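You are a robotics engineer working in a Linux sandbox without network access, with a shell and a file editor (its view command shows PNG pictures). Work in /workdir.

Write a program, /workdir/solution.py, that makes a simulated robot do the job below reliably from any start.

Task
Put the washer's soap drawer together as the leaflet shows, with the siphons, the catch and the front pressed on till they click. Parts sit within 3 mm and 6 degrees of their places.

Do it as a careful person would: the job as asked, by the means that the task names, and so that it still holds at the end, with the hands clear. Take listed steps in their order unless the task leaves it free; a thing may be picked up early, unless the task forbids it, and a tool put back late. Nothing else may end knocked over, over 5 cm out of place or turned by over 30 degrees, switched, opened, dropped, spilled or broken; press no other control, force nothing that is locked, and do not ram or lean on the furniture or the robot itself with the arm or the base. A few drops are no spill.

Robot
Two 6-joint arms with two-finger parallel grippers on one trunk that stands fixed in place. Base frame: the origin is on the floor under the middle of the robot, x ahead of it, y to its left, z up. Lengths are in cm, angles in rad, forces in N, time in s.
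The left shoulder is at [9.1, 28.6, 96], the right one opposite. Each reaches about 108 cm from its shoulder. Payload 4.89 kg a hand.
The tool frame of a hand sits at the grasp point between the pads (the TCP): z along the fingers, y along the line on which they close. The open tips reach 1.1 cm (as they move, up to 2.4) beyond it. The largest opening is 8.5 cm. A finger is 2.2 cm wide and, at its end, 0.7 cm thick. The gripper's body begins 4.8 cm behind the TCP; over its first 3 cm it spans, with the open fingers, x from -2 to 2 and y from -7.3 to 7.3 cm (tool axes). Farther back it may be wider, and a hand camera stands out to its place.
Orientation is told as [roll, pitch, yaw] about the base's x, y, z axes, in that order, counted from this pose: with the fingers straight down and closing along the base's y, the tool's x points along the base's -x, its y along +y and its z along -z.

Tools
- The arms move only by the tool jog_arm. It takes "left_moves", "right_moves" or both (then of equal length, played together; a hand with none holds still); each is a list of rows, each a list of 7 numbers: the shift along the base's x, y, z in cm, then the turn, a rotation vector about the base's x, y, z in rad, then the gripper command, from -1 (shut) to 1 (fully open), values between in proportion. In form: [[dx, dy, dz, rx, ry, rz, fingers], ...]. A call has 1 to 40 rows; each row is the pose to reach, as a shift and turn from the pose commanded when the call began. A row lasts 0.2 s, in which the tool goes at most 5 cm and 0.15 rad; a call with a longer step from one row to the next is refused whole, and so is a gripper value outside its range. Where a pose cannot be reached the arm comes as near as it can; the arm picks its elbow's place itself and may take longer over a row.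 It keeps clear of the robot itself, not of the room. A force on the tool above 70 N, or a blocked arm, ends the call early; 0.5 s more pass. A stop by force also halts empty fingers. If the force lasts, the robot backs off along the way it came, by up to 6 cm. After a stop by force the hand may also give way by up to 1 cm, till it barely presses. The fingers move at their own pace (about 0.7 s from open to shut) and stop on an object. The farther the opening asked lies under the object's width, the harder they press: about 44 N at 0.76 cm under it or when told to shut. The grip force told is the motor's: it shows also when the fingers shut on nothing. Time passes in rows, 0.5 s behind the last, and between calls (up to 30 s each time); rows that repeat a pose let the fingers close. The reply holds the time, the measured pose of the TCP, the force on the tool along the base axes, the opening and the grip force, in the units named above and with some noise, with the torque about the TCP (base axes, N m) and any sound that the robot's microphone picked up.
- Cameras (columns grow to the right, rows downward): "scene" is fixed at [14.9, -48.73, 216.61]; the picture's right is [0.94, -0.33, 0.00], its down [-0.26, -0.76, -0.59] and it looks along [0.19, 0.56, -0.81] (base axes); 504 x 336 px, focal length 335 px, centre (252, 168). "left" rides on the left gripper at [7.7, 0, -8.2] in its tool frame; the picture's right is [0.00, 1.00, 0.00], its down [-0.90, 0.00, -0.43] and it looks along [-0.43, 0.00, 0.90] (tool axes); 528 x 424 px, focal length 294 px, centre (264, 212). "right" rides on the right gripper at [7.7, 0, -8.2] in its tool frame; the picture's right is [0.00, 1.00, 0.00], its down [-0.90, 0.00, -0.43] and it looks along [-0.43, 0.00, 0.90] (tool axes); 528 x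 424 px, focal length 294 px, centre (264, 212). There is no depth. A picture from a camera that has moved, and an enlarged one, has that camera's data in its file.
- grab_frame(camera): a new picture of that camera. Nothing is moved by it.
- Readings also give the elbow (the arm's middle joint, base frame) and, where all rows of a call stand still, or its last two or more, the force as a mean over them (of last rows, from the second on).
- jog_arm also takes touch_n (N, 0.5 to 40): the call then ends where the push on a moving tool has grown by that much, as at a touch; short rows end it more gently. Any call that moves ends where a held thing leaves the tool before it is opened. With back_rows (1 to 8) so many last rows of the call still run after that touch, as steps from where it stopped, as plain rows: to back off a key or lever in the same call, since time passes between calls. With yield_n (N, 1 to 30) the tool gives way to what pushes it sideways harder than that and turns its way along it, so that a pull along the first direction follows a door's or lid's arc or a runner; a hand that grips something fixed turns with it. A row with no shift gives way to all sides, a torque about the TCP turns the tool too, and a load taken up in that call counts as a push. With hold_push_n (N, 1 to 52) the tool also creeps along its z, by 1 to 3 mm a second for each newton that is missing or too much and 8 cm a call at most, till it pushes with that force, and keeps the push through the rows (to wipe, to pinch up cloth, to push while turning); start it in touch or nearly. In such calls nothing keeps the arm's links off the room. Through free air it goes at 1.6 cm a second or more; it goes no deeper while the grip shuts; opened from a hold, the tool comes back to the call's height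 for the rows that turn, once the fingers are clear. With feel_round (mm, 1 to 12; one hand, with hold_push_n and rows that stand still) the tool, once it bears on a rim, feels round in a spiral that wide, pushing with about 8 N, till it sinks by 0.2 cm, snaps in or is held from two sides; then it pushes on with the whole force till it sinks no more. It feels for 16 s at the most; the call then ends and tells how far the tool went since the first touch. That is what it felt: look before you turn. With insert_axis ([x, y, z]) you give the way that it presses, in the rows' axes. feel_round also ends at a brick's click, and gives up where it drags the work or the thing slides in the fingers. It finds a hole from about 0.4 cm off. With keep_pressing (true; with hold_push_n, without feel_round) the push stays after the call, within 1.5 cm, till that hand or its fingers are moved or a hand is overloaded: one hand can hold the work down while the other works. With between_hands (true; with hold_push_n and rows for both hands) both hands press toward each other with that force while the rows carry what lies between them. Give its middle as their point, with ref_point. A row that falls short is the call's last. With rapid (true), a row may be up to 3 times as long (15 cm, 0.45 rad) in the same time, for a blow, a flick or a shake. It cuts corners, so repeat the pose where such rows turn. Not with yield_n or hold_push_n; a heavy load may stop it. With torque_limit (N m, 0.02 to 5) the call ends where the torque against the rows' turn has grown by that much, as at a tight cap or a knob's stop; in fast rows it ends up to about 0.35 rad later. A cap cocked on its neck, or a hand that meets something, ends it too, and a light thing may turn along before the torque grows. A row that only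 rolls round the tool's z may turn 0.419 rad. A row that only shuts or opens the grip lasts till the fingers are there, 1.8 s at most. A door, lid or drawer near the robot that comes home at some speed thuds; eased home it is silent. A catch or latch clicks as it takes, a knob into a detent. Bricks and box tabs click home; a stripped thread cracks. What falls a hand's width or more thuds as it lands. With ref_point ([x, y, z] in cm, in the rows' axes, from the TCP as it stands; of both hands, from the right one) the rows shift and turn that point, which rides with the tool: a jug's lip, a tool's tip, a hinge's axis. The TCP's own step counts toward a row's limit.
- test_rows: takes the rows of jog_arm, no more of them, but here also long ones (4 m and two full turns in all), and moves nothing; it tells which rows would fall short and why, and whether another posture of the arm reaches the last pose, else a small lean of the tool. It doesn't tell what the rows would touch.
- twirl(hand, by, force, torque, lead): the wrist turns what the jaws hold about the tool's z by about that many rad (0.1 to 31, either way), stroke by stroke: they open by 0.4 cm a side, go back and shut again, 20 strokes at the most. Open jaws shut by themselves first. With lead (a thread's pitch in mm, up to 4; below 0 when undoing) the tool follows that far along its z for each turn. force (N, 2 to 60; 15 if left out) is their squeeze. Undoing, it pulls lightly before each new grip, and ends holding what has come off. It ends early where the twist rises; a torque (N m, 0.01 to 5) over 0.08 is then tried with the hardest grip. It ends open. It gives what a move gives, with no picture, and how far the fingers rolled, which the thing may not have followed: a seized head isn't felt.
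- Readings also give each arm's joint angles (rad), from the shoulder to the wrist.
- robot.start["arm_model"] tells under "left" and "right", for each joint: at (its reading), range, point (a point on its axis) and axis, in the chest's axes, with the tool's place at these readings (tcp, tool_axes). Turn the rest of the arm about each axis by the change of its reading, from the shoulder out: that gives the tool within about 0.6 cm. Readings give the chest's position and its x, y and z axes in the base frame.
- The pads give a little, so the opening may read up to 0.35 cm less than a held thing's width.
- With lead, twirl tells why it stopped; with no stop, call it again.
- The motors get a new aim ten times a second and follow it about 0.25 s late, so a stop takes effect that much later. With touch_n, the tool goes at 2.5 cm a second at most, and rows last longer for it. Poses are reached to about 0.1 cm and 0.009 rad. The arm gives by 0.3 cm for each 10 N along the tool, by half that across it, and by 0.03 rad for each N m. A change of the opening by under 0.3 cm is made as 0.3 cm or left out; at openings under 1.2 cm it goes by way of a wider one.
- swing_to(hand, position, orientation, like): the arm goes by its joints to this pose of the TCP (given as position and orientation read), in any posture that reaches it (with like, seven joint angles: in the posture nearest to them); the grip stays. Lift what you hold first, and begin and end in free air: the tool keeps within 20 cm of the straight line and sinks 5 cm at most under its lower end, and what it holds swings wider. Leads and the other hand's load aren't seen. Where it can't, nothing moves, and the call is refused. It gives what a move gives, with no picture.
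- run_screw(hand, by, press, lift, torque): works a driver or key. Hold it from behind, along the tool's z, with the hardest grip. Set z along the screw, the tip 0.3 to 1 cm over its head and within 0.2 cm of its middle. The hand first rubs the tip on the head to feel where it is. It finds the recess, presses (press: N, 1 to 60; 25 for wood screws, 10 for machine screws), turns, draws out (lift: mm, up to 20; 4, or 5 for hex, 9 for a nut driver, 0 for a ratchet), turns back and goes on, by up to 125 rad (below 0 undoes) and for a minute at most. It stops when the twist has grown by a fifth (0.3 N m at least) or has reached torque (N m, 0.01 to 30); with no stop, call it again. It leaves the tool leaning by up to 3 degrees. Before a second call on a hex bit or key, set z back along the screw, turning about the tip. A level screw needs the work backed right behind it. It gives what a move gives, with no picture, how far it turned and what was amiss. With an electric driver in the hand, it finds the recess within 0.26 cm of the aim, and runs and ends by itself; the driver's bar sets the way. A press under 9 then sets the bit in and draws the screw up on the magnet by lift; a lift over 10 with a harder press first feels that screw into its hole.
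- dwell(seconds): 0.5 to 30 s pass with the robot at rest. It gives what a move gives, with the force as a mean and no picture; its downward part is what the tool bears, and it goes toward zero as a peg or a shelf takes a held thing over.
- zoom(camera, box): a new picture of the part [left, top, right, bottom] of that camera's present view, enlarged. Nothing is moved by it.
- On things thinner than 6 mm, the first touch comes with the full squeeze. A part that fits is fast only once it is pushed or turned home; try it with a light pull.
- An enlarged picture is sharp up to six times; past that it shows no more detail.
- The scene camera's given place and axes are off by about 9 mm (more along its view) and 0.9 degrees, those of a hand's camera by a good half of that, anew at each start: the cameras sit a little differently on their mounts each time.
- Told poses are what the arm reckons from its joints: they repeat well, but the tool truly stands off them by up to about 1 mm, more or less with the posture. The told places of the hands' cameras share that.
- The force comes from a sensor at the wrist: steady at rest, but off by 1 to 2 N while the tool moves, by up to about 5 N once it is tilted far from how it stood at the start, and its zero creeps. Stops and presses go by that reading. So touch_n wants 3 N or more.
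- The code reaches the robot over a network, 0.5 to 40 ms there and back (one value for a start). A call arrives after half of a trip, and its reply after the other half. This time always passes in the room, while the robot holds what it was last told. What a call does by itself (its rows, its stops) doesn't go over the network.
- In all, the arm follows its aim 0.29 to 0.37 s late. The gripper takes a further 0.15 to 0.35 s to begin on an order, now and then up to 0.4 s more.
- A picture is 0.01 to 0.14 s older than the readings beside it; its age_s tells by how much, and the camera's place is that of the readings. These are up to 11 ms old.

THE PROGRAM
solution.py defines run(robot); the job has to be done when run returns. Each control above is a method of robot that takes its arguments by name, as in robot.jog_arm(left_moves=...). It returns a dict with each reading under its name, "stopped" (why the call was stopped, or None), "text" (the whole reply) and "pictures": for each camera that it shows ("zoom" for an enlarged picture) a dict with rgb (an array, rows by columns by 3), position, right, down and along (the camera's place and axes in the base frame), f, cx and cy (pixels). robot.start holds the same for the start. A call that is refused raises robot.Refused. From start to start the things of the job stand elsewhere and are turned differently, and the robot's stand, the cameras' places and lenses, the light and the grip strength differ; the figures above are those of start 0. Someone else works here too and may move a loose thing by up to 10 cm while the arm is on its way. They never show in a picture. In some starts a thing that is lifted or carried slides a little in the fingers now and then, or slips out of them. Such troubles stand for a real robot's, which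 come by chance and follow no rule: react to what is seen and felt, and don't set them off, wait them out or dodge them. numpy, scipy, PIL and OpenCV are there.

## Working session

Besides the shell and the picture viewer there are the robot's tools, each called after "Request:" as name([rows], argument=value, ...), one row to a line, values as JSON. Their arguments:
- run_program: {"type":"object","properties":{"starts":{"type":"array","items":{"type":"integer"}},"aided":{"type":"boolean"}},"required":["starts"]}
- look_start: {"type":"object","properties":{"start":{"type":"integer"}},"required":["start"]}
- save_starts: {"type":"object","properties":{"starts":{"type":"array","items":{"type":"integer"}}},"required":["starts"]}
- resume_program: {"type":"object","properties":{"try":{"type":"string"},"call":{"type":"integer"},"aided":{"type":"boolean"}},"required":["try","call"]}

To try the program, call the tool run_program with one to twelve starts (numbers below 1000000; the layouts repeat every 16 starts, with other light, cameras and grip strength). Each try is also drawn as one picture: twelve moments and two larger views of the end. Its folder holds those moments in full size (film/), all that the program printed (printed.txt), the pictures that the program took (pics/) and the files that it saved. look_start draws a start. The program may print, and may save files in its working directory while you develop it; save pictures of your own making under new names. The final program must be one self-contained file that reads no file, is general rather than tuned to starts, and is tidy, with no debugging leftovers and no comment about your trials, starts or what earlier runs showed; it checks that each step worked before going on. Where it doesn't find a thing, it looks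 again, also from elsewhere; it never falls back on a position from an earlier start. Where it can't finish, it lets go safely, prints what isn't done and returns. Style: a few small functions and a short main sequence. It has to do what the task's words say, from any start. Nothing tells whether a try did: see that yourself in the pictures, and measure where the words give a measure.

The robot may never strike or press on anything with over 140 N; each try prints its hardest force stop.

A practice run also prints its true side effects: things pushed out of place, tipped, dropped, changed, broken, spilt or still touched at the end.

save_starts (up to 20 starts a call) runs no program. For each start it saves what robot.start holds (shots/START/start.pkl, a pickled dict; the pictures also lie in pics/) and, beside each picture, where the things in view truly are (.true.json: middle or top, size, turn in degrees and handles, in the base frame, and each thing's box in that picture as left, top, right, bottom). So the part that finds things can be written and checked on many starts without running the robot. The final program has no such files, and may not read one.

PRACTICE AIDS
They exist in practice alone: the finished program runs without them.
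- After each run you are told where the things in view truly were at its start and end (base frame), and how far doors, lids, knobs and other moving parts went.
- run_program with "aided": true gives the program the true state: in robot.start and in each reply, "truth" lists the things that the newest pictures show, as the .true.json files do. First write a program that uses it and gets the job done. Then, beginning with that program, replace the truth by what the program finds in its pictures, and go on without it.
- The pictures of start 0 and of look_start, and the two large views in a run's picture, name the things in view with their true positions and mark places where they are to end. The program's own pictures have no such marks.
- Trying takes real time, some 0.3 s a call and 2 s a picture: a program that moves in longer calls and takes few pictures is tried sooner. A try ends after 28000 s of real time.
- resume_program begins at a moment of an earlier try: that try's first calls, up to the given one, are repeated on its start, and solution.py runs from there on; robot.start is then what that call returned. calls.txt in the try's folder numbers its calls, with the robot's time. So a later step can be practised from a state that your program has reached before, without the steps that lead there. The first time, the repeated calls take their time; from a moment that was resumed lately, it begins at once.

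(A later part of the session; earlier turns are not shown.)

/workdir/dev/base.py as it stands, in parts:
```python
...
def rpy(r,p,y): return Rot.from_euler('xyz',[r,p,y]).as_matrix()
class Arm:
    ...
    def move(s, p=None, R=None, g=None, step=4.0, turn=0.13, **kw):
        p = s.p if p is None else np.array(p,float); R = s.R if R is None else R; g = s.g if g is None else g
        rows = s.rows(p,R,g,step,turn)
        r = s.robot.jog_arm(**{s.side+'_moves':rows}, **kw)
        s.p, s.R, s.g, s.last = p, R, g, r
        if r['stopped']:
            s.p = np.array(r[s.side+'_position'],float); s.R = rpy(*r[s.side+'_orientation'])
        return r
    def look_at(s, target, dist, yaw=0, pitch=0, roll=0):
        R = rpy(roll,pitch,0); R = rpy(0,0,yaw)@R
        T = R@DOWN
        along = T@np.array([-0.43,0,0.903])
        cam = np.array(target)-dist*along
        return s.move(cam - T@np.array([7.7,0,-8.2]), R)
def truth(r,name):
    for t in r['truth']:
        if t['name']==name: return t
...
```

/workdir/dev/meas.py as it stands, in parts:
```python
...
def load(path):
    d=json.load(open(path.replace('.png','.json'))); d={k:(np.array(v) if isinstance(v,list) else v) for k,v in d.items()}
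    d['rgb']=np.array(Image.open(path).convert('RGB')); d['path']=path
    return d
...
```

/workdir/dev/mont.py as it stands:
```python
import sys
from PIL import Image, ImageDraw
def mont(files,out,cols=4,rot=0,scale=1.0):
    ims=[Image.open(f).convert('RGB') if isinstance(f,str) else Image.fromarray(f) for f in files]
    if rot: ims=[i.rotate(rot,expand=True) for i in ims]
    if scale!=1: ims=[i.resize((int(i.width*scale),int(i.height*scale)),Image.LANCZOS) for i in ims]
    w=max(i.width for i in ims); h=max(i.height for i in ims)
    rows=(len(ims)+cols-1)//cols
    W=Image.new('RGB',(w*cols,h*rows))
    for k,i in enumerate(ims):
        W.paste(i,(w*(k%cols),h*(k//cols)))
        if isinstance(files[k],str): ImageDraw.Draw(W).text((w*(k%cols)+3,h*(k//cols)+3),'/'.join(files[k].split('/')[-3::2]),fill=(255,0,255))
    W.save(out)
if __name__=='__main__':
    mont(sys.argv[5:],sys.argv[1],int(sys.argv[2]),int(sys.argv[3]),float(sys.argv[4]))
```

Request:
run_program(starts=[0,17,2,3,4,5,6,7], aided=true)

```text
start 0: the program crashed; ended at 4 s after 13 calls; force stops 0; side effects: none; picture: runs/006_start0/film.png
truly, at the start (base frame, cm): dispenser drawer tub middle [91.1, 6.5, 76.5], turned -107.0 degrees; orange gate middle [95.2, 49.8, 77.3], turned -91.0 degrees; teal baffle middle [95.1, 39.8, 77.3], turned -91.0 degrees; softener grille middle [85.3, -18.3, 75.7], turned -91.0 degrees; blue siphon middle [83.7, 49.9, 77.1], turned -91.0 degrees; green siphon middle [83.6, 39.9, 77.1], turned -91.0 degrees; release catch middle [85.1, -28.6, 75.2], turned -91.0 degrees; drawer front middle [95.1, -23.5, 77.8], turned 179.0 degrees; siphon tray middle [89.2, 44.9, 74.9], turned -91.0 degrees
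truly, at the end (base frame, cm): dispenser drawer tub middle [91.1, 6.5, 76.5], turned -107.0 degrees; orange gate middle [95.2, 49.8, 77.3], turned -91.0 degrees; teal baffle middle [95.1, 39.8, 77.3], turned -91.0 degrees; softener grille middle [85.3, -18.3, 75.7], turned -91.0 degrees; blue siphon middle [83.7, 49.9, 77.1], turned -91.0 degrees; green siphon middle [83.6, 39.9, 77.1], turned -91.0 degrees; release catch middle [85.1, -28.6, 75.2], turned -91.0 degrees; drawer front middle [95.1, -23.5, 77.8], turned 179.0 degrees
Traceback (most recent call last):
  File "solution.py", line 54, in run
    c=np.array(T['drawer leaflet']['centre'])
               ~^^^^^^^^^^^^^^^^^^
KeyError: 'drawer leaflet'

start 17: the program crashed; ended at 3 s after 13 calls; force stops 0; side effects: none; picture: runs/006_start17/film.png
truly, at the start (base frame, cm): dispenser drawer tub middle [80.1, -8.5, 76.5], turned -83.0 degrees; orange gate middle [80.3, 28.0, 77.3], turned -117.0 degrees; teal baffle middle [75.7, 19.1, 77.3], turned -117.0 degrees; softener grille middle [68.7, -36.1, 75.7], turned -88.0 degrees; blue siphon middle [70.0, 33.2, 77.1], turned -117.0 degrees; green siphon middle [65.5, 24.3, 77.1], turned -117.0 degrees; release catch middle [69.1, -46.3, 75.2], turned -88.0 degrees; drawer front middle [78.8, -40.7, 77.8], turned -178.0 degrees; siphon tray middle [72.6, 26.2, 74.9], turned -117.0 degrees; drawer front tray middle [73.9, -40.9, 74.7], turned -88.0 degrees
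truly, at the end (base frame, cm): dispenser drawer tub middle [80.1, -8.5, 76.5], turned -83.0 degrees; orange gate middle [80.3, 28.0, 77.3], turned -117.0 degrees; teal baffle middle [75.7, 19.1, 77.3], turned -117.0 degrees; softener grille middle [68.7, -36.1, 75.7], turned -88.0 degrees; blue siphon middle [70.0, 33.2, 77.1], turned -117.0 degrees; green siphon middle [65.5, 24.3, 77.1], turned -117.0 degrees; release catch middle [69.1, -46.3, 75.2], turned -88.0 degrees; drawer front middle [78.8, -40.7, 77.8], turned -178.0 degrees; siphon tray middle [72.6, 26.2, 74.9], turned -117.0 degrees; drawer front tray middle [73.9, -40.9, 74.7], turned -88.0 degrees
Traceback (most recent call last):
  File "solution.py", line 54, in run
    c=np.array(T['drawer leaflet']['centre'])
               ~^^^^^^^^^^^^^^^^^^
KeyError: 'drawer leaflet'

start 2: the program crashed; ended at 4 s after 13 calls; force stops 0; side effects: none; picture: runs/006_start2/film.png
truly, at the start (base frame, cm): dispenser drawer tub middle [78.4, 4.2, 76.5], turned -86.0 degrees; orange gate middle [77.9, 38.5, 77.3], turned -97.0 degrees; teal baffle middle [76.7, 28.6, 77.3], turned -97.0 degrees; softener grille middle [67.7, -27.7, 75.7], turned -67.0 degrees; blue siphon middle [66.4, 39.8, 77.1], turned -97.0 degrees; green siphon middle [65.3, 29.9, 77.1], turned -97.0 degrees; release catch middle [71.7, -37.2, 75.2], turned -67.0 degrees; drawer front middle [78.8, -28.5, 77.8], turned -157.0 degrees; drawer front tray middle [74.2, -30.4, 74.7], turned -67.0 degrees; siphon tray middle [71.3, 34.2, 74.9], turned -97.0 degrees
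truly, at the end (base frame, cm): dispenser drawer tub middle [78.4, 4.2, 76.5], turned -86.0 degrees; orange gate middle [77.9, 38.5, 77.3], turned -97.0 degrees; teal baffle middle [76.7, 28.6, 77.3], turned -97.0 degrees; softener grille middle [67.7, -27.7, 75.7], turned -67.0 degrees; blue siphon middle [66.4, 39.8, 77.1], turned -97.0 degrees; green siphon middle [65.3, 29.9, 77.1], turned -97.0 degrees; release catch middle [71.7, -37.2, 75.2], turned -67.0 degrees; drawer front middle [78.8, -28.5, 77.8], turned -157.0 degrees; drawer front tray middle [74.2, -30.4, 74.7], turned -67.0 degrees; siphon tray middle [71.3, 34.2, 74.9], turned -97.0 degrees
Traceback (most recent call last):
  File "solution.py", line 54, in run
    c=np.array(T['drawer leaflet']['centre'])
               ~^^^^^^^^^^^^^^^^^^
KeyError: 'drawer leaflet'

start 3: the program crashed; ended at 3 s after 13 calls; force stops 0; side effects: none; picture: runs/006_start3/film.png
truly, at the start (base frame, cm): dispenser drawer tub middle [76.4, 0.1, 76.5], turned -71.0 degrees; orange gate middle [74.0, 41.6, 77.3], turned -65.0 degrees; teal baffle middle [78.1, 32.5, 77.3], turned -65.0 degrees; softener grille middle [70.2, -23.9, 75.7], turned -89.0 degrees; blue siphon middle [63.5, 36.8, 77.1], turned -65.0 degrees; green siphon middle [67.7, 27.7, 77.1], turned -65.0 degrees; release catch middle [70.4, -34.2, 75.2], turned -89.0 degrees; drawer front middle [80.3, -28.7, 77.8], turned -179.0 degrees; siphon tray middle [70.6, 34.6, 74.9], turned -65.0 degrees; drawer front tray middle [75.3, -28.8, 74.7], turned -89.0 degrees
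truly, at the end (base frame, cm): dispenser drawer tub middle [76.4, 0.1, 76.5], turned -71.0 degrees; orange gate middle [74.0, 41.6, 77.3], turned -65.0 degrees; teal baffle middle [78.1, 32.5, 77.3], turned -65.0 degrees; softener grille middle [70.2, -23.9, 75.7], turned -89.0 degrees; blue siphon middle [63.5, 36.8, 77.1], turned -65.0 degrees; green siphon middle [67.7, 27.7, 77.1], turned -65.0 degrees; release catch middle [70.4, -34.2, 75.2], turned -89.0 degrees; drawer front middle [80.3, -28.7, 77.8], turned -179.0 degrees; drawer front tray middle [75.3, -28.8, 74.7], turned -89.0 degrees; siphon tray middle [70.6, 34.6, 74.9], turned -65.0 degrees
Traceback (most recent call last):
  File "solution.py", line 54, in run
    c=np.array(T['drawer leaflet']['centre'])
               ~^^^^^^^^^^^^^^^^^^
KeyError: 'drawer leaflet'

start 4: the program crashed; ended at 3 s after 13 calls; force stops 0; side effects: none; picture: runs/006_start4/film.png
truly, at the start (base frame, cm): dispenser drawer tub middle [74.1, -8.4, 76.5], turned -87.0 degrees; orange gate middle [73.5, 25.7, 77.3], turned -77.0 degrees; teal baffle middle [75.7, 15.9, 77.3], turned -77.0 degrees; softener grille middle [64.3, -42.3, 75.7], turned -97.0 degrees; blue siphon middle [62.3, 23.1, 77.1], turned -77.0 degrees; green siphon middle [64.5, 13.4, 77.1], turned -77.0 degrees; release catch middle [63.0, -52.5, 75.2], turned -97.0 degrees; drawer front middle [73.6, -48.5, 77.8], turned 173.0 degrees; drawer front tray middle [68.7, -47.9, 74.7], turned -97.0 degrees; siphon tray middle [68.7, 19.5, 74.9], turned -77.0 degrees
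truly, at the end (base frame, cm): dispenser drawer tub middle [74.1, -8.4, 76.5], turned -87.0 degrees; orange gate middle [73.5, 25.7, 77.3], turned -77.0 degrees; teal baffle middle [75.7, 15.9, 77.3], turned -77.0 degrees; softener grille middle [64.3, -42.3, 75.7], turned -97.0 degrees; blue siphon middle [62.3, 23.1, 77.1], turned -77.0 degrees; green siphon middle [64.5, 13.4, 77.1], turned -77.0 degrees; release catch middle [63.0, -52.5, 75.2], turned -97.0 degrees; drawer front middle [73.6, -48.5, 77.8], turned 173.0 degrees; siphon tray middle [68.7, 19.5, 74.9], turned -77.0 degrees; drawer front tray middle [68.7, -47.9, 74.7], turned -97.0 degrees
Traceback (most recent call last):
  File "solution.py", line 54, in run
    c=np.array(T['drawer leaflet']['centre'])
               ~^^^^^^^^^^^^^^^^^^
KeyError: 'drawer leaflet'

start 5: the program crashed; ended at 3 s after 13 calls; force stops 0; side effects: none; picture: runs/006_start5/film.png
truly, at the start (base frame, cm): dispenser drawer tub middle [89.9, 3.5, 76.5], turned -71.0 degrees; orange gate middle [87.8, 39.1, 77.3], turned -97.0 degrees; teal baffle middle [86.6, 29.2, 77.3], turned -97.0 degrees; softener grille middle [80.2, -23.2, 75.7], turned -93.0 degrees; blue siphon middle [76.4, 40.5, 77.1], turned -97.0 degrees; green siphon middle [75.2, 30.5, 77.1], turned -97.0 degrees; release catch middle [79.7, -33.4, 75.2], turned -93.0 degrees; drawer front middle [89.9, -28.7, 77.8], turned 177.0 degrees; siphon tray middle [81.3, 34.8, 74.9], turned -97.0 degrees
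truly, at the end (base frame, cm): dispenser drawer tub middle [89.9, 3.5, 76.5], turned -71.0 degrees; orange gate middle [87.8, 39.1, 77.3], turned -97.0 degrees; teal baffle middle [86.6, 29.2, 77.3], turned -97.0 degrees; softener grille middle [80.2, -23.2, 75.7], turned -93.0 degrees; blue siphon middle [76.4, 40.5, 77.1], turned -97.0 degrees; green siphon middle [75.2, 30.5, 77.1], turned -97.0 degrees; release catch middle [79.7, -33.4, 75.2], turned -93.0 degrees; drawer front middle [89.9, -28.7, 77.8], turned 177.0 degrees; siphon tray middle [81.3, 34.8, 74.9], turned -97.0 degrees; drawer front tray middle [84.9, -28.4, 74.7], turned -93.0 degrees
Traceback (most recent call last):
  File "solution.py", line 54, in run
    c=np.array(T['drawer leaflet']['centre'])
               ~^^^^^^^^^^^^^^^^^^
KeyError: 'drawer leaflet'

start 6: the program crashed; ended at 4 s after 13 calls; force stops 0; side effects: none; picture: runs/006_start6/film.png
truly, at the start (base frame, cm): dispenser drawer tub middle [77.8, 1.0, 76.5], turned -106.0 degrees; orange gate middle [81.6, 39.0, 77.3], turned -123.0 degrees; teal baffle middle [76.1, 30.6, 77.3], turned -123.0 degrees; softener grille middle [70.3, -22.5, 75.7], turned -98.0 degrees; blue siphon middle [72.0, 45.3, 77.1], turned -123.0 degrees; green siphon middle [66.5, 36.9, 77.1], turned -123.0 degrees; release catch middle [68.9, -32.7, 75.2], turned -98.0 degrees; drawer front middle [79.5, -28.8, 77.8], turned 172.0 degrees; siphon tray middle [73.8, 38.1, 74.9], turned -123.0 degrees; drawer front tray middle [74.6, -28.1, 74.7], turned -98.0 degrees
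truly, at the end (base frame, cm): dispenser drawer tub middle [77.8, 1.0, 76.5], turned -106.0 degrees; orange gate middle [81.6, 39.0, 77.3], turned -123.0 degrees; teal baffle middle [76.1, 30.6, 77.3], turned -123.0 degrees; softener grille middle [70.3, -22.5, 75.7], turned -98.0 degrees; blue siphon middle [72.0, 45.3, 77.1], turned -123.0 degrees; green siphon middle [66.5, 36.9, 77.1], turned -123.0 degrees; release catch middle [68.9, -32.7, 75.2], turned -98.0 degrees; drawer front middle [79.5, -28.8, 77.8], turned 172.0 degrees; drawer front tray middle [74.6, -28.1, 74.7], turned -98.0 degrees; siphon tray middle [73.8, 38.1, 74.9], turned -123.0 degrees
Traceback (most recent call last):
  File "solution.py", line 54, in run
    c=np.array(T['drawer leaflet']['centre'])
               ~^^^^^^^^^^^^^^^^^^
KeyError: 'drawer leaflet'

start 7: the program crashed; ended at 3 s after 13 calls; force stops 0; side effects: none; picture: runs/006_start7/film.png
truly, at the start (base frame, cm): dispenser drawer tub middle [85.8, -4.1, 76.5], turned -94.0 degrees; orange gate middle [88.4, 35.0, 77.3], turned -75.0 degrees; teal baffle middle [91.0, 25.3, 77.3], turned -75.0 degrees; softener grille middle [79.4, -36.3, 75.7], turned -80.0 degrees; blue siphon middle [77.3, 32.0, 77.1], turned -75.0 degrees; green siphon middle [79.9, 22.4, 77.1], turned -75.0 degrees; release catch middle [81.1, -46.5, 75.2], turned -80.0 degrees; drawer front middle [90.0, -39.5, 77.8], turned -170.0 degrees
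truly, at the end (base frame, cm): dispenser drawer tub middle [85.8, -4.1, 76.5], turned -94.0 degrees; orange gate middle [88.4, 35.0, 77.3], turned -75.0 degrees; teal baffle middle [91.0, 25.3, 77.3], turned -75.0 degrees; softener grille middle [79.4, -36.3, 75.7], turned -80.0 degrees; blue siphon middle [77.3, 32.0, 77.1], turned -75.0 degrees; green siphon middle [79.9, 22.4, 77.1], turned -75.0 degrees; release catch middle [81.1, -46.5, 75.2], turned -80.0 degrees; drawer front middle [90.0, -39.5, 77.8], turned -170.0 degrees; siphon tray middle [83.9, 28.6, 74.9], turned -75.0 degrees
Traceback (most recent call last):
  File "solution.py", line 54, in run
    c=np.array(T['drawer leaflet']['centre'])
               ~^^^^^^^^^^^^^^^^^^
KeyError: 'drawer leaflet'
```

```bash
cd /workdir; sed -i "s/c=np.array(T\['drawer leaflet'\]\['centre'\])/c=np.array(T['dispenser drawer tub']['centre'])+[22,0,11]/" solution.py; python3 dev/mont.py /tmp/m.png 4 180 0.8 runs/006_start{0,2,3,4,5,6}/pics/00[34]_*.png
```

```text
(no output)
```

View /tmp/m.png

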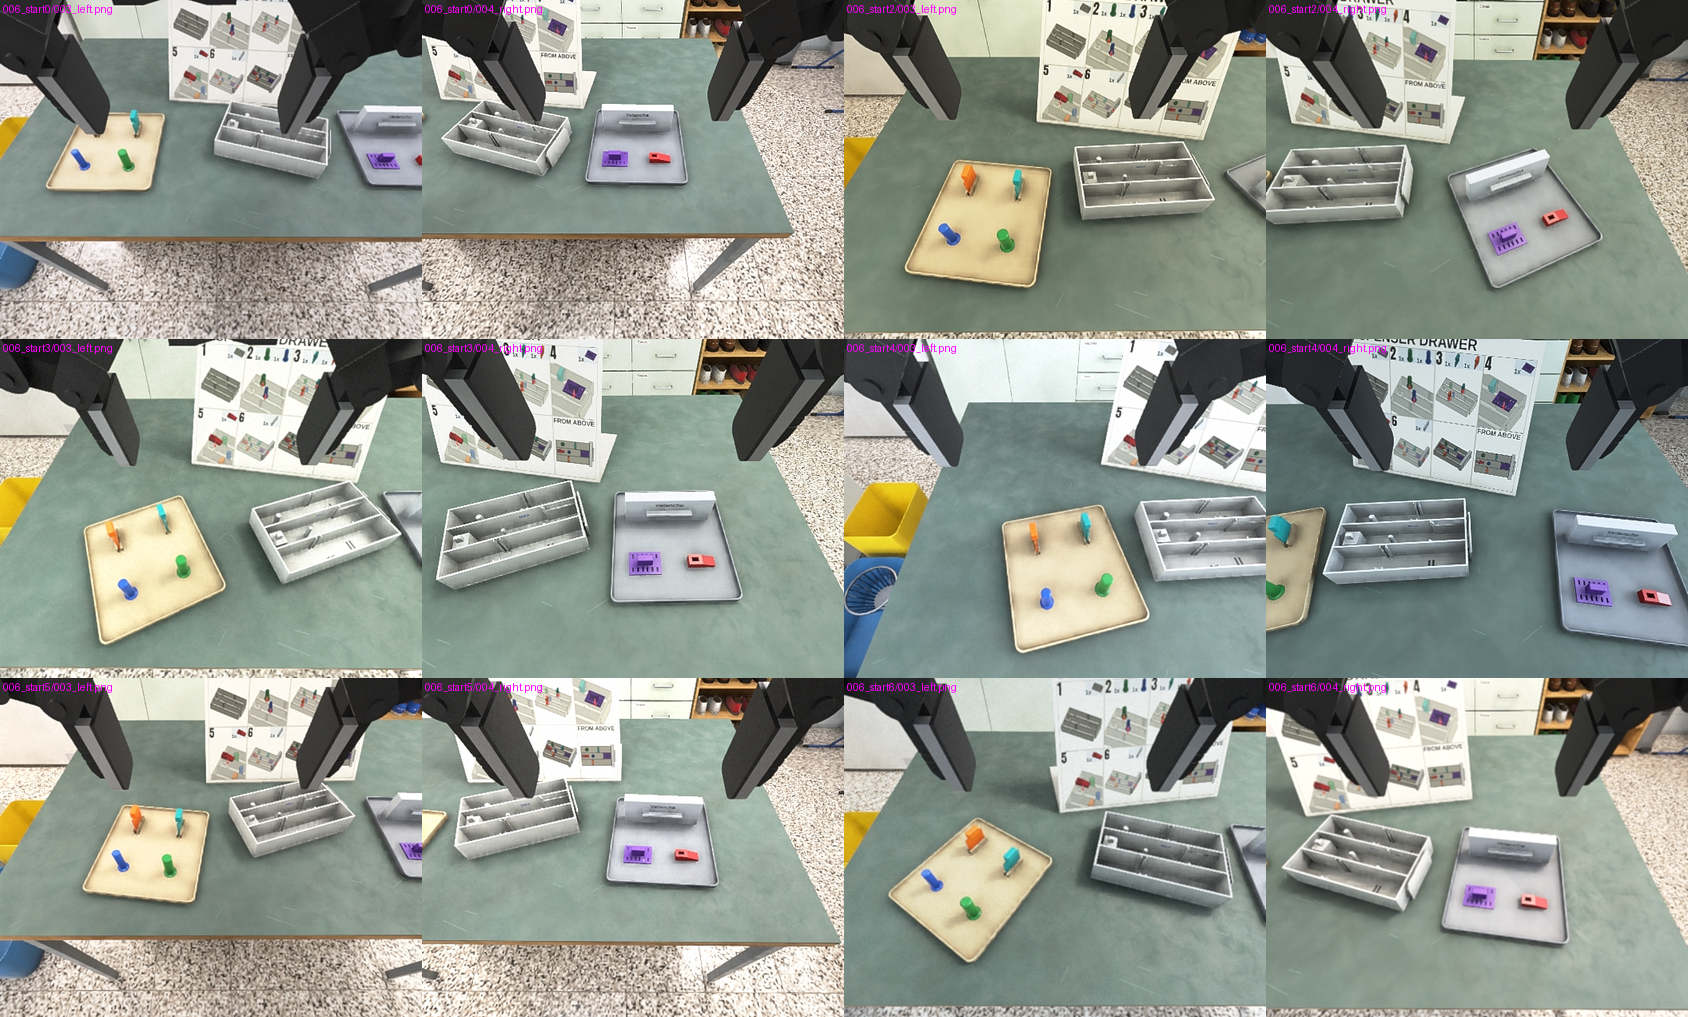

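Request:
run_program(starts=[8,9,10,11,12,13,14,15], aided=true)

```text
start 8: the program ran to its end; ended at 7 s after 17 calls; force stops 0; side effects: none; picture: runs/007_start8/film.png
truly, at the start (base frame, cm): dispenser drawer tub middle [80.1, 3.5, 76.5], turned -76.0 degrees; orange gate middle [82.9, 37.7, 77.3], turned -111.0 degrees; teal baffle middle [79.4, 28.4, 77.3], turned -111.0 degrees; softener grille middle [68.6, -24.0, 75.7], turned -90.0 degrees; blue siphon middle [72.1, 41.8, 77.1], turned -111.0 degrees; green siphon middle [68.6, 32.4, 77.1], turned -111.0 degrees; release catch middle [68.5, -34.3, 75.2], turned -90.0 degrees; drawer front middle [78.5, -29.0, 77.8], turned 180.0 degrees; siphon tray middle [75.5, 35.1, 74.9], turned -111.0 degrees; drawer front tray middle [73.5, -29.0, 74.7], turned -90.0 degrees
truly, at the end (base frame, cm): dispenser drawer tub middle [80.1, 3.5, 76.5], turned -76.0 degrees; orange gate middle [82.9, 37.7, 77.3], turned -111.0 degrees; teal baffle middle [79.4, 28.4, 77.3], turned -111.0 degrees; softener grille middle [68.6, -24.0, 75.7], turned -90.0 degrees; blue siphon middle [72.1, 41.8, 77.1], turned -111.0 degrees; green siphon middle [68.6, 32.4, 77.1], turned -111.0 degrees; release catch middle [68.5, -34.3, 75.2], turned -90.0 degrees; drawer front middle [78.5, -29.0, 77.8], turned 180.0 degrees; siphon tray middle [75.5, 35.1, 74.9], turned -111.0 degrees

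start 9: the program ran to its end; ended at 8 s after 17 calls; force stops 0; side effects: none; picture: runs/007_start9/film.png
truly, at the start (base frame, cm): dispenser drawer tub middle [84.1, 3.4, 76.5], turned -101.0 degrees; orange gate middle [82.9, 40.6, 77.3], turned -77.0 degrees; teal baffle middle [85.2, 30.9, 77.3], turned -77.0 degrees; softener grille middle [73.4, -22.2, 75.7], turned -91.0 degrees; blue siphon middle [71.7, 38.0, 77.1], turned -77.0 degrees; green siphon middle [74.0, 28.2, 77.1], turned -77.0 degrees; release catch middle [73.2, -32.5, 75.2], turned -91.0 degrees; drawer front middle [83.2, -27.4, 77.8], turned 179.0 degrees; siphon tray middle [78.2, 34.4, 74.9], turned -77.0 degrees; drawer front tray middle [78.3, -27.3, 74.7], turned -91.0 degrees
truly, at the end (base frame, cm): dispenser drawer tub middle [84.1, 3.4, 76.5], turned -101.0 degrees; orange gate middle [82.9, 40.6, 77.3], turned -77.0 degrees; teal baffle middle [85.2, 30.9, 77.3], turned -77.0 degrees; softener grille middle [73.4, -22.2, 75.7], turned -91.0 degrees; blue siphon middle [71.7, 38.0, 77.1], turned -77.0 degrees; green siphon middle [74.0, 28.2, 77.1], turned -77.0 degrees; release catch middle [73.2, -32.5, 75.2], turned -91.0 degrees; drawer front middle [83.2, -27.4, 77.8], turned 179.0 degrees; siphon tray middle [78.2, 34.4, 74.9], turned -77.0 degrees

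start 10: the program ran to its end; ended at 7 s after 17 calls; force stops 0; side effects: none; picture: runs/007_start10/film.png
truly, at the start (base frame, cm): dispenser drawer tub middle [74.0, 1.6, 76.5], turned -103.0 degrees; orange gate middle [73.0, 40.3, 77.3], turned -116.0 degrees; teal baffle middle [68.6, 31.3, 77.3], turned -116.0 degrees; softener grille middle [64.7, -23.3, 75.7], turned -99.0 degrees; blue siphon middle [62.7, 45.4, 77.1], turned -116.0 degrees; green siphon middle [58.2, 36.4, 77.1], turned -116.0 degrees; release catch middle [63.0, -33.4, 75.2], turned -99.0 degrees; drawer front middle [73.7, -29.8, 77.8], turned 171.0 degrees; siphon tray middle [65.4, 38.5, 74.9], turned -116.0 degrees; drawer front tray middle [68.8, -29.0, 74.7], turned -99.0 degrees
truly, at the end (base frame, cm): dispenser drawer tub middle [74.0, 1.6, 76.5], turned -103.0 degrees; orange gate middle [73.0, 40.3, 77.3], turned -116.0 degrees; teal baffle middle [68.6, 31.3, 77.3], turned -116.0 degrees; softener grille middle [64.7, -23.3, 75.7], turned -99.0 degrees; blue siphon middle [62.7, 45.4, 77.1], turned -116.0 degrees; green siphon middle [58.2, 36.4, 77.1], turned -116.0 degrees; release catch middle [63.0, -33.4, 75.2], turned -99.0 degrees; drawer front middle [73.7, -29.8, 77.8], turned 171.0 degrees; siphon tray middle [65.4, 38.5, 74.9], turned -116.0 degrees

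start 11: the program ran to its end; ended at 6 s after 17 calls; force stops 0; side effects: none; picture: runs/007_start11/film.png
truly, at the start (base frame, cm): dispenser drawer tub middle [77.6, -9.1, 76.5], turned -104.0 degrees; orange gate middle [80.3, 28.8, 77.3], turned -98.0 degrees; teal baffle middle [78.9, 18.9, 77.3], turned -98.0 degrees; softener grille middle [69.1, -41.6, 75.7], turned -87.0 degrees; blue siphon middle [68.9, 30.4, 77.1], turned -98.0 degrees; green siphon middle [67.5, 20.5, 77.1], turned -98.0 degrees; release catch middle [69.7, -51.9, 75.2], turned -87.0 degrees; drawer front middle [79.3, -46.0, 77.8], turned -177.0 degrees; siphon tray middle [73.6, 24.7, 74.9], turned -98.0 degrees; drawer front tray middle [74.3, -46.3, 74.7], turned -87.0 degrees
truly, at the end (base frame, cm): dispenser drawer tub middle [77.6, -9.1, 76.5], turned -104.0 degrees; orange gate middle [80.3, 28.8, 77.3], turned -98.0 degrees; teal baffle middle [78.9, 18.9, 77.3], turned -98.0 degrees; softener grille middle [69.1, -41.6, 75.7], turned -87.0 degrees; blue siphon middle [68.9, 30.4, 77.1], turned -98.0 degrees; green siphon middle [67.5, 20.5, 77.1], turned -98.0 degrees; release catch middle [69.7, -51.9, 75.2], turned -87.0 degrees; drawer front middle [79.3, -46.0, 77.8], turned -177.0 degrees; siphon tray middle [73.6, 24.7, 74.9], turned -98.0 degrees

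start 12: the program ran to its end; ended at 6 s after 17 calls; force stops 0; side effects: none; picture: runs/007_start12/film.png
truly, at the start (base frame, cm): dispenser drawer tub middle [75.2, -6.8, 76.5], turned -101.0 degrees; orange gate middle [80.8, 34.2, 77.3], turned -100.0 degrees; teal baffle middle [79.0, 24.3, 77.3], turned -100.0 degrees; softener grille middle [68.6, -37.5, 75.7], turned -73.0 degrees; blue siphon middle [69.4, 36.2, 77.1], turned -100.0 degrees; green siphon middle [67.7, 26.4, 77.1], turned -100.0 degrees; release catch middle [71.6, -47.3, 75.2], turned -73.0 degrees; drawer front middle [79.6, -39.4, 77.8], turned -163.0 degrees; drawer front tray middle [74.9, -40.8, 74.7], turned -73.0 degrees; siphon tray middle [74.0, 30.3, 74.9], turned -100.0 degrees
truly, at the end (base frame, cm): dispenser drawer tub middle [75.2, -6.8, 76.5], turned -101.0 degrees; orange gate middle [80.8, 34.2, 77.3], turned -100.0 degrees; teal baffle middle [79.0, 24.3, 77.3], turned -100.0 degrees; softener grille middle [68.6, -37.5, 75.7], turned -73.0 degrees; blue siphon middle [69.4, 36.2, 77.1], turned -100.0 degrees; green siphon middle [67.7, 26.4, 77.1], turned -100.0 degrees; release catch middle [71.6, -47.3, 75.2], turned -73.0 degrees; drawer front middle [79.6, -39.4, 77.8], turned -163.0 degrees; siphon tray middle [74.0, 30.3, 74.9], turned -100.0 degrees

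start 13: the program ran to its end; ended at 8 s after 17 calls; force stops 0; side effects: none; picture: runs/007_start13/film.png
truly, at the start (base frame, cm): dispenser drawer tub middle [73.5, 4.0, 76.5], turned -109.0 degrees; orange gate middle [77.4, 43.7, 77.3], turned -107.0 degrees; teal baffle middle [74.4, 34.1, 77.3], turned -107.0 degrees; softener grille middle [65.1, -22.6, 75.7], turned -94.0 degrees; blue siphon middle [66.4, 47.1, 77.1], turned -107.0 degrees; green siphon middle [63.5, 37.5, 77.1], turned -107.0 degrees; release catch middle [64.4, -32.9, 75.2], turned -94.0 degrees; drawer front middle [74.7, -28.3, 77.8], turned 176.0 degrees; siphon tray middle [70.2, 40.7, 74.9], turned -107.0 degrees; drawer front tray middle [69.8, -27.9, 74.7], turned -94.0 degrees
truly, at the end (base frame, cm): dispenser drawer tub middle [73.5, 4.0, 76.5], turned -109.0 degrees; orange gate middle [77.4, 43.7, 77.3], turned -107.0 degrees; teal baffle middle [74.4, 34.1, 77.3], turned -107.0 degrees; softener grille middle [65.1, -22.6, 75.7], turned -94.0 degrees; blue siphon middle [66.4, 47.1, 77.1], turned -107.0 degrees; green siphon middle [63.5, 37.5, 77.1], turned -107.0 degrees; release catch middle [64.4, -32.9, 75.2], turned -94.0 degrees; drawer front middle [74.7, -28.3, 77.8], turned 176.0 degrees; siphon tray middle [70.2, 40.7, 74.9], turned -107.0 degrees; drawer leaflet middle [98.2, 0.6, 87.3], turned -89.0 degrees

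start 14: the program ran to its end; ended at 7 s after 17 calls; force stops 0; side effects: none; picture: runs/007_start14/film.png
truly, at the start (base frame, cm): dispenser drawer tub middle [88.3, -0.8, 76.5], turned -88.0 degrees; orange gate middle [93.1, 35.9, 77.3], turned -97.0 degrees; teal baffle middle [91.8, 26.0, 77.3], turned -97.0 degrees; softener grille middle [82.5, -28.3, 75.7], turned -103.0 degrees; blue siphon middle [81.7, 37.4, 77.1], turned -97.0 degrees; green siphon middle [80.4, 27.5, 77.1], turned -97.0 degrees; release catch middle [80.3, -38.3, 75.2], turned -103.0 degrees; drawer front middle [91.1, -35.4, 77.8], turned 167.0 degrees; siphon tray middle [86.5, 31.7, 74.9], turned -97.0 degrees; drawer front tray middle [86.3, -34.3, 74.7], turned -103.0 degrees
truly, at the end (base frame, cm): dispenser drawer tub middle [88.3, -0.8, 76.5], turned -88.0 degrees; orange gate middle [93.1, 35.9, 77.3], turned -97.0 degrees; teal baffle middle [91.8, 26.0, 77.3], turned -97.0 degrees; softener grille middle [82.5, -28.3, 75.7], turned -103.0 degrees; blue siphon middle [81.7, 37.4, 77.1], turned -97.0 degrees; green siphon middle [80.4, 27.5, 77.1], turned -97.0 degrees; release catch middle [80.3, -38.3, 75.2], turned -103.0 degrees; drawer front middle [91.1, -35.4, 77.8], turned 167.0 degrees

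start 15: the program ran to its end; ended at 7 s after 17 calls; force stops 0; side effects: none; picture: runs/007_start15/film.png
truly, at the start (base frame, cm): dispenser drawer tub middle [84.5, -3.5, 76.5], turned -105.0 degrees; orange gate middle [83.9, 39.5, 77.3], turned -72.0 degrees; teal baffle middle [87.0, 30.0, 77.3], turned -72.0 degrees; softener grille middle [73.5, -32.0, 75.7], turned -66.0 degrees; blue siphon middle [72.9, 35.9, 77.1], turned -72.0 degrees; green siphon middle [76.1, 26.4, 77.1], turned -72.0 degrees; release catch middle [77.7, -41.4, 75.2], turned -66.0 degrees; drawer front middle [84.6, -32.5, 77.8], turned -156.0 degrees; siphon tray middle [79.7, 32.9, 74.9], turned -72.0 degrees
truly, at the end (base frame, cm): dispenser drawer tub middle [84.5, -3.5, 76.5], turned -105.0 degrees; orange gate middle [83.9, 39.5, 77.3], turned -72.0 degrees; teal baffle middle [87.0, 30.0, 77.3], turned -72.0 degrees; softener grille middle [73.5, -32.0, 75.7], turned -66.0 degrees; blue siphon middle [72.9, 35.9, 77.1], turned -72.0 degrees; green siphon middle [76.1, 26.4, 77.1], turned -72.0 degrees; release catch middle [77.7, -41.4, 75.2], turned -66.0 degrees; drawer front middle [84.6, -32.5, 77.8], turned -156.0 degrees; siphon tray middle [79.7, 32.9, 74.9], turned -72.0 degrees; drawer leaflet middle [107.9, 1.5, 87.3], turned -88.0 degrees
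```

```bash
cd /workdir; python3 dev/mont.py /tmp/m.png 4 180 0.85 runs/007_start{8,9,10,11,12,13,14,15}/pics/017_zoom.png
```

```text
Traceback (most recent call last):
  File "/workdir/dev/mont.py", line 15, in <module>
    mont(sys.argv[5:],sys.argv[1],int(sys.argv[2]),int(sys.argv[3]),float(sys.argv[4]))
    ~~~~^^^^^^^^^^^^^^^^^^^^^^^^^^^^^^^^^^^^^^^^^^^^^^^^^^^^^^^^^^^^^^^^^^^^^^^^^^^^^^^
  File "/workdir/dev/mont.py", line 4, in mont
    ims=[Image.open(f).convert('RGB') if isinstance(f,str) else Image.fromarray(f) for f in files]
         ~~~~~~~~~~^^^
FileNotFoundError: [Errno 2] No such file or directory: 'runs/007_start8/pics/017_zoom.png'
```

View /tmp/m.png

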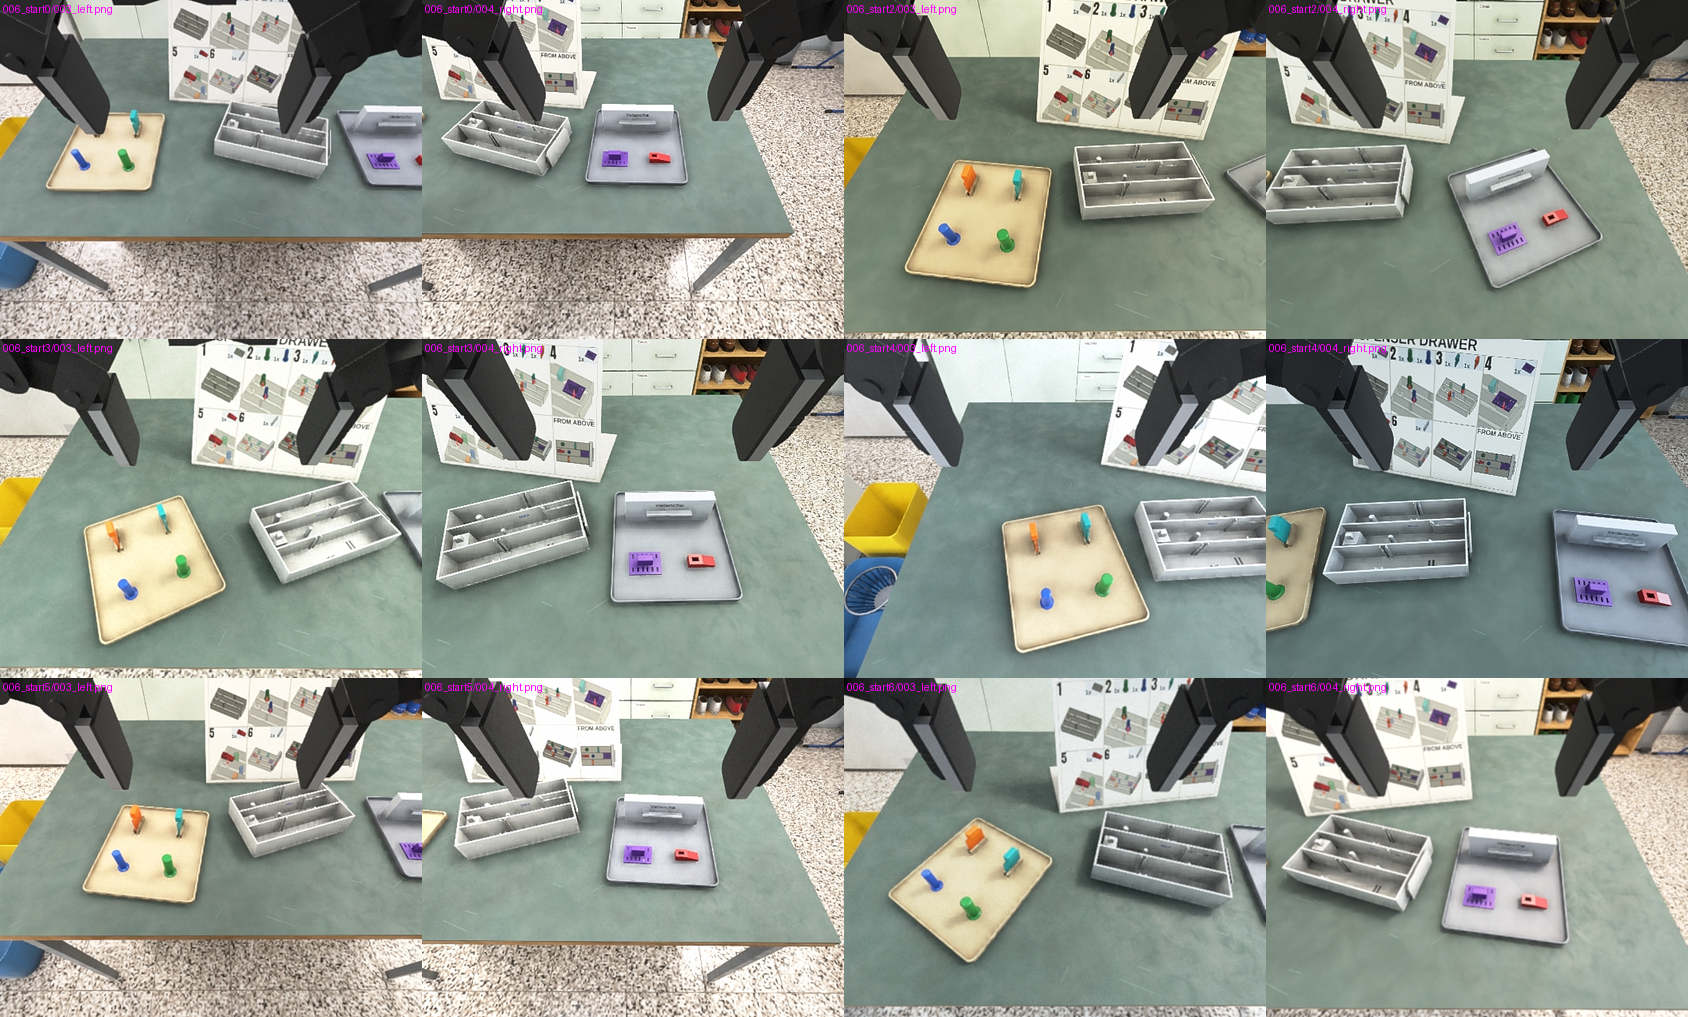

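```bash
cd /workdir; ls runs/007_start8/pics/*.png | xargs -n1 basename | tr '\n' ' '; python3 dev/mont.py /tmp/m.png 4 180 0.85 $(for s in 8 9 10 11 12 13 14 15; do ls runs/007_start$s/pics/*zoom.png | tail -1; done)
```

```text
000_left.png 000_right.png 000_scene.png 003_left.png 004_right.png 005_zoom.png 006_zoom.png 007_zoom.png 008_zoom.png 009_zoom.png 010_zoom.png 011_zoom.png 012_zoom.png 013_zoom.png 017_right.png 018_zoom.png 
```

View /tmp/m.png

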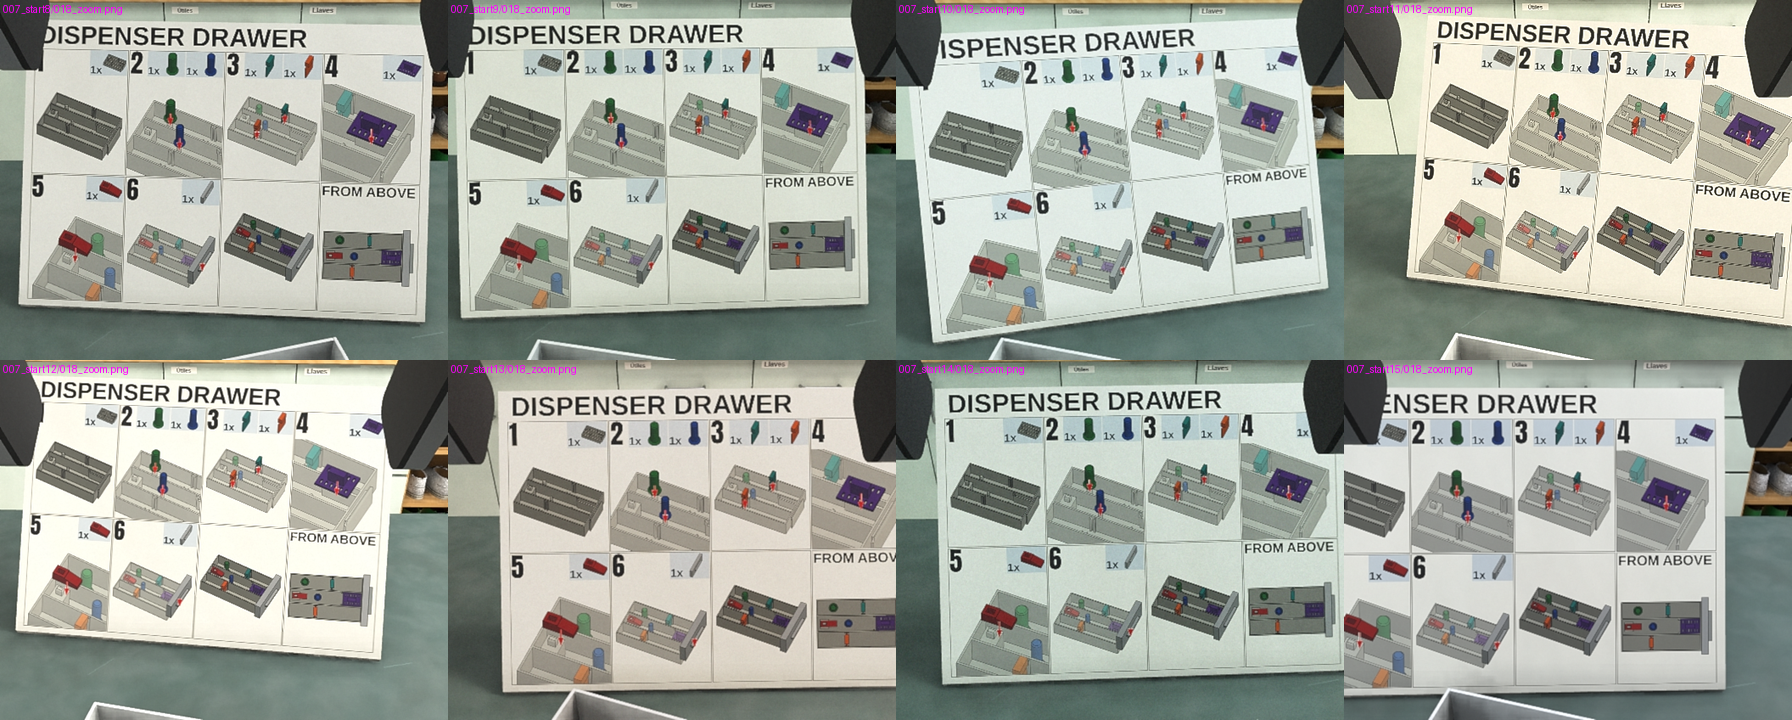

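```bash
cd /workdir
cat > dev/a_geom.py <<'EOF'
"""Puts a washer's soap drawer together as its leaflet shows.

Every thing is known by its shape and colour. The hand cameras find it, and the edges of
its shape are fitted to enlarged pictures: on the table, in the fingers and in the tub.
Lengths are in cm, angles in rad; a pose is a 4 x 4 matrix.
"""
from collections import namedtuple
from functools import lru_cache
from itertools import product

import cv2
import numpy as np
from scipy.spatial import ConvexHull
from scipy.spatial.transform import Rotation

X, Y, Z = np.eye(3)


class Trouble(Exception):
    """A step did not work; the text says why."""


# ---------------------------------------------------------------- poses and shapes

def pose(position=(0, 0, 0), turn=(0, 0, 0)):
    """A pose from a position and a rotation vector or matrix."""
    result = np.eye(4)
    result[:3, 3] = position
    result[:3, :3] = turn if np.ndim(turn) == 2 else Rotation.from_rotvec(turn).as_matrix()
    return result


def place(frame, points):
    return np.asarray(points, float) @ frame[:3, :3].T + frame[:3, 3]


def turn_of(frame):
    return Rotation.from_matrix(frame[:3, :3]).as_rotvec()


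def yaw_of(frame):
    return np.arctan2(frame[1, 0], frame[0, 0])


def unit(vectors):
    return vectors / np.maximum(norm(vectors, axis=-1, keepdims=True), 1e-9)


def dot(a, b):
    return (a * b).sum(-1)


def gap(a, b):
    """Distance and angle between two poses."""
    return norm(a[:3, 3] - b[:3, 3]), norm(turn_of(inv(a) @ b))


def box(xs, ys, zs, rounding=0.0):
    spans = [(min(s) + rounding, max(s) - rounding) for s in (xs, ys, zs)]
    return np.array(list(product(*spans))), rounding


def prism(outline, ys):
    return np.array([(x, y, z) for x, z in outline for y in ys], float), 0.0


def lathe(profile, x=0.0, y=0.0):
    ring = np.exp(2j * np.pi * np.arange(32) / 32)
    return np.array([(x + r * p.real, y + r * p.imag, z) for r, z in profile for p in ring]), 0.0


class Shape:
    """A union of convex blocks, each given as its corners and the radius of its edges."""

    def __init__(self, blocks, spacing=0.12):
        self.blocks = blocks
        self.corners = np.vstack([c + r * np.sign(c - c.mean(0)) for c, r in blocks])
        self.middle = (self.corners.min(0) + self.corners.max(0)) / 2
        self.faces, samples = [], []
        for corners, rounding in blocks:
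            hull = ConvexHull(corners)
            faces = hull.equations
            self.faces.append(np.unique(faces.round(5), axis=0) - [0, 0, 0, 0.55 * rounding])
            for (i, k), j in np.ndenumerate(hull.neighbors):
                if j > i and faces[i, :3] @ faces[j, :3] < 0.9999:
                    a, b = corners[np.delete(hull.simplices[i], k)]
                    count = max(1, int(norm(b - a) / spacing))
                    rest = np.r_[unit(b - a), faces[i, :3], faces[j, :3], rounding]
                    samples += [np.r_[a + (b - a) * (n + 0.5) / count, rest] for n in range(count)]
        self.samples = np.array(samples)

    def holds(self, points, margin=0.0):
        """Which points lie inside the shape, or within a margin of it."""
        return np.any([(points @ f[:, :3].T + f[:, 3]).max(1) < margin for f in self.faces], 0)

    def hides(self, eye, points, beyond=1.0, margin=0.0):
        """Which lines of sight, drawn out to `beyond` times their length, meet the shape."""
        hidden = np.zeros(len(points), bool)
        for f in self.faces:
            slope = (points - eye) @ f[:, :3].T + 1e-12
            at = (margin - f[:, :3] @ eye - f[:, 3]) / slope
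            enter = np.where(slope < 0, at, 0).max(1)
            hidden |= enter < np.where(slope > 0, at, beyond).min(1).clip(max=beyond)
        return hidden

    def edges(self, eye):
        """Edge points seen from an eye: place, direction, the normal of the face that they
        bound (of two, the upper one) and whether they lie on the outline."""
        point, along, one, other, rounding = np.split(self.samples, [3, 6, 9, 12], axis=1)
        sight = point - eye
        sees_one, sees_other = dot(one, sight) < 0, dot(other, sight) < 0
        contour = (sees_one != sees_other)[:, None]
        crease = sees_one & sees_other & (dot(one, other) < 0.8) & (rounding[:, 0] < 0.07)
        between = unit(one + other)
        across = unit(np.cross(along, sight))
        outward = np.where(contour, across * np.sign(dot(across, between))[:, None], between)
        point = point + outward * rounding
        keep = contour[:, 0] | crease
        keep[keep] = ~self.hides(eye, (point + 0.03 * outward)[keep])
        seam = self.holds(point + 0.08 * (one - other)) | self.holds(point + 0.08 * (other - one))
        keep &= ~(seam & crease)
        outline = ~self.hides(eye, (point + 0.05 * outward)[keep], beyond=4.0)
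        return Edges(point[keep], along[keep], outward[keep], one[keep], other[keep], outline)
EOF
cat > dev/look.py <<'EOF'
import pickle,numpy as np
from scipy.spatial.transform import Rotation as R
for s in (0,1,2,3):
    d=pickle.load(open(f'/workdir/shots/{s}/start.pkl','rb'))
    for h in ('left','right'):
        p=d['pictures'][h]; T=R.from_euler('xyz',d[h+'_orientation']).as_matrix()@np.diag([-1,1,-1.])
        print(s,h,(T.T@(p['position']-d[h+'_position'])).round(2),(T.T@p['along']).round(4),(T.T@p['right']).round(4),p['f'])
EOF
python3 dev/look.py
cat dev/base.py > solution.py; cat >> solution.py <<'EOF'
def run(robot):
    L, Rt = Arm(robot,'left'), Arm(robot,'right')
    T={t['name']:t for t in robot.start['truth']}
    c=np.array(T['dispenser drawer tub']['centre'])+[0,0,1]
    log=[]
    def shot(A,tag,box=None):
        r=robot.zoom(camera=A.side,box=box) if box else robot.grab_frame(camera=A.side)
        p=list(r['pictures'].values())[0]; log.append((A.side,tag,p,{k:v for k,v in A.last.items() if k not in('pictures','truth','text')}))
        return r
    for A,B,s in ((Rt,L,1),(L,Rt,-1)):
        B.move([55,s*45,108],np.eye(3)); A.move([60,0,105],np.eye(3))
        for k,(yaw,pitch,roll,dist) in enumerate([(0,0,0,38),(0,-.4,0,32),(0,.2,0,30),(0,0,.4,30),(0,0,-.4,30),(s*.8,0,0,30),(s*1.57,0,0,30),(s*2.2,0.2,0,30),(0,0,0,28),(-s*.8,0,0,30),(-s*1.57,0,0,30),(-s*2.2,0.2,0,30)]):
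            A.look_at(c,dist,yaw,pitch,roll)
            e0=np.array(A.last[A.side+'_position'])-A.p
            A.move(); r=A.last; e1=np.array(r[A.side+'_position'])-A.p
            er=Rot.from_matrix(rpy(*r[A.side+'_orientation'])@A.R.T).as_rotvec()
            print(A.side,k,e0.round(2),e1.round(2),er.round(3),r[A.side+'_ft_force'])
            if abs(e1).max()>.3: A.p=np.array(r[A.side+'_position']); A.R=rpy(*r[A.side+'_orientation'])
            shot(A,'tub',[88,70,440,353])
        A.look_at(c+[-12,0,0],24,0,0,0); A.move()
        shot(A,'finger'); shot(A,'finger',[70,220,246,361]); shot(A,'finger',[282,220,458,361])
        if s==1:
            for g in (.5,0,-.4,-.7,-1):
                r=A.move(g=g); print(g,r['right_grip_width'],r['time']); shot(A,'open')
            A.move(g=1)
    pickle.dump(log,open('log.pkl','wb'))
EOF
```

```text
0 left [ 7.63  0.07 -8.2 ] [-4.302e-01 -2.000e-04  9.027e-01] [3.e-04 1.e+00 5.e-04] 293.9
0 right [ 7.74  0.   -8.11] [-4.307e-01  2.000e-04  9.024e-01] [-5.e-04  1.e+00 -5.e-04] 293.9
1 left [ 7.6   0.09 -8.18] [-4.321e-01  8.000e-04  9.018e-01] [ 9.e-04  1.e+00 -4.e-04] 293.9
1 right [ 7.79 -0.04 -8.14] [-0.4325  0.0011  0.9016] [ 1.3e-03  1.0e+00 -6.0e-04] 293.9
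2 left [ 7.61  0.03 -8.17] [-4.319e-01  7.000e-04  9.019e-01] [ 1.e-03  1.e+00 -4.e-04] 293.9
2 right [ 7.75  0.01 -8.11] [-4.304e-01  7.000e-04  9.026e-01] [ 1.2e-03  1.0e+00 -2.0e-04] 293.9
3 left [ 7.69  0.09 -8.2 ] [-4.293e-01  2.000e-04  9.031e-01] [1.6e-03 1.0e+00 6.0e-04] 293.9
3 right [ 7.69 -0.08 -8.12] [-4.306e-01  4.000e-04  9.026e-01] [ 9.e-04  1.e+00 -1.e-04] 293.9
```

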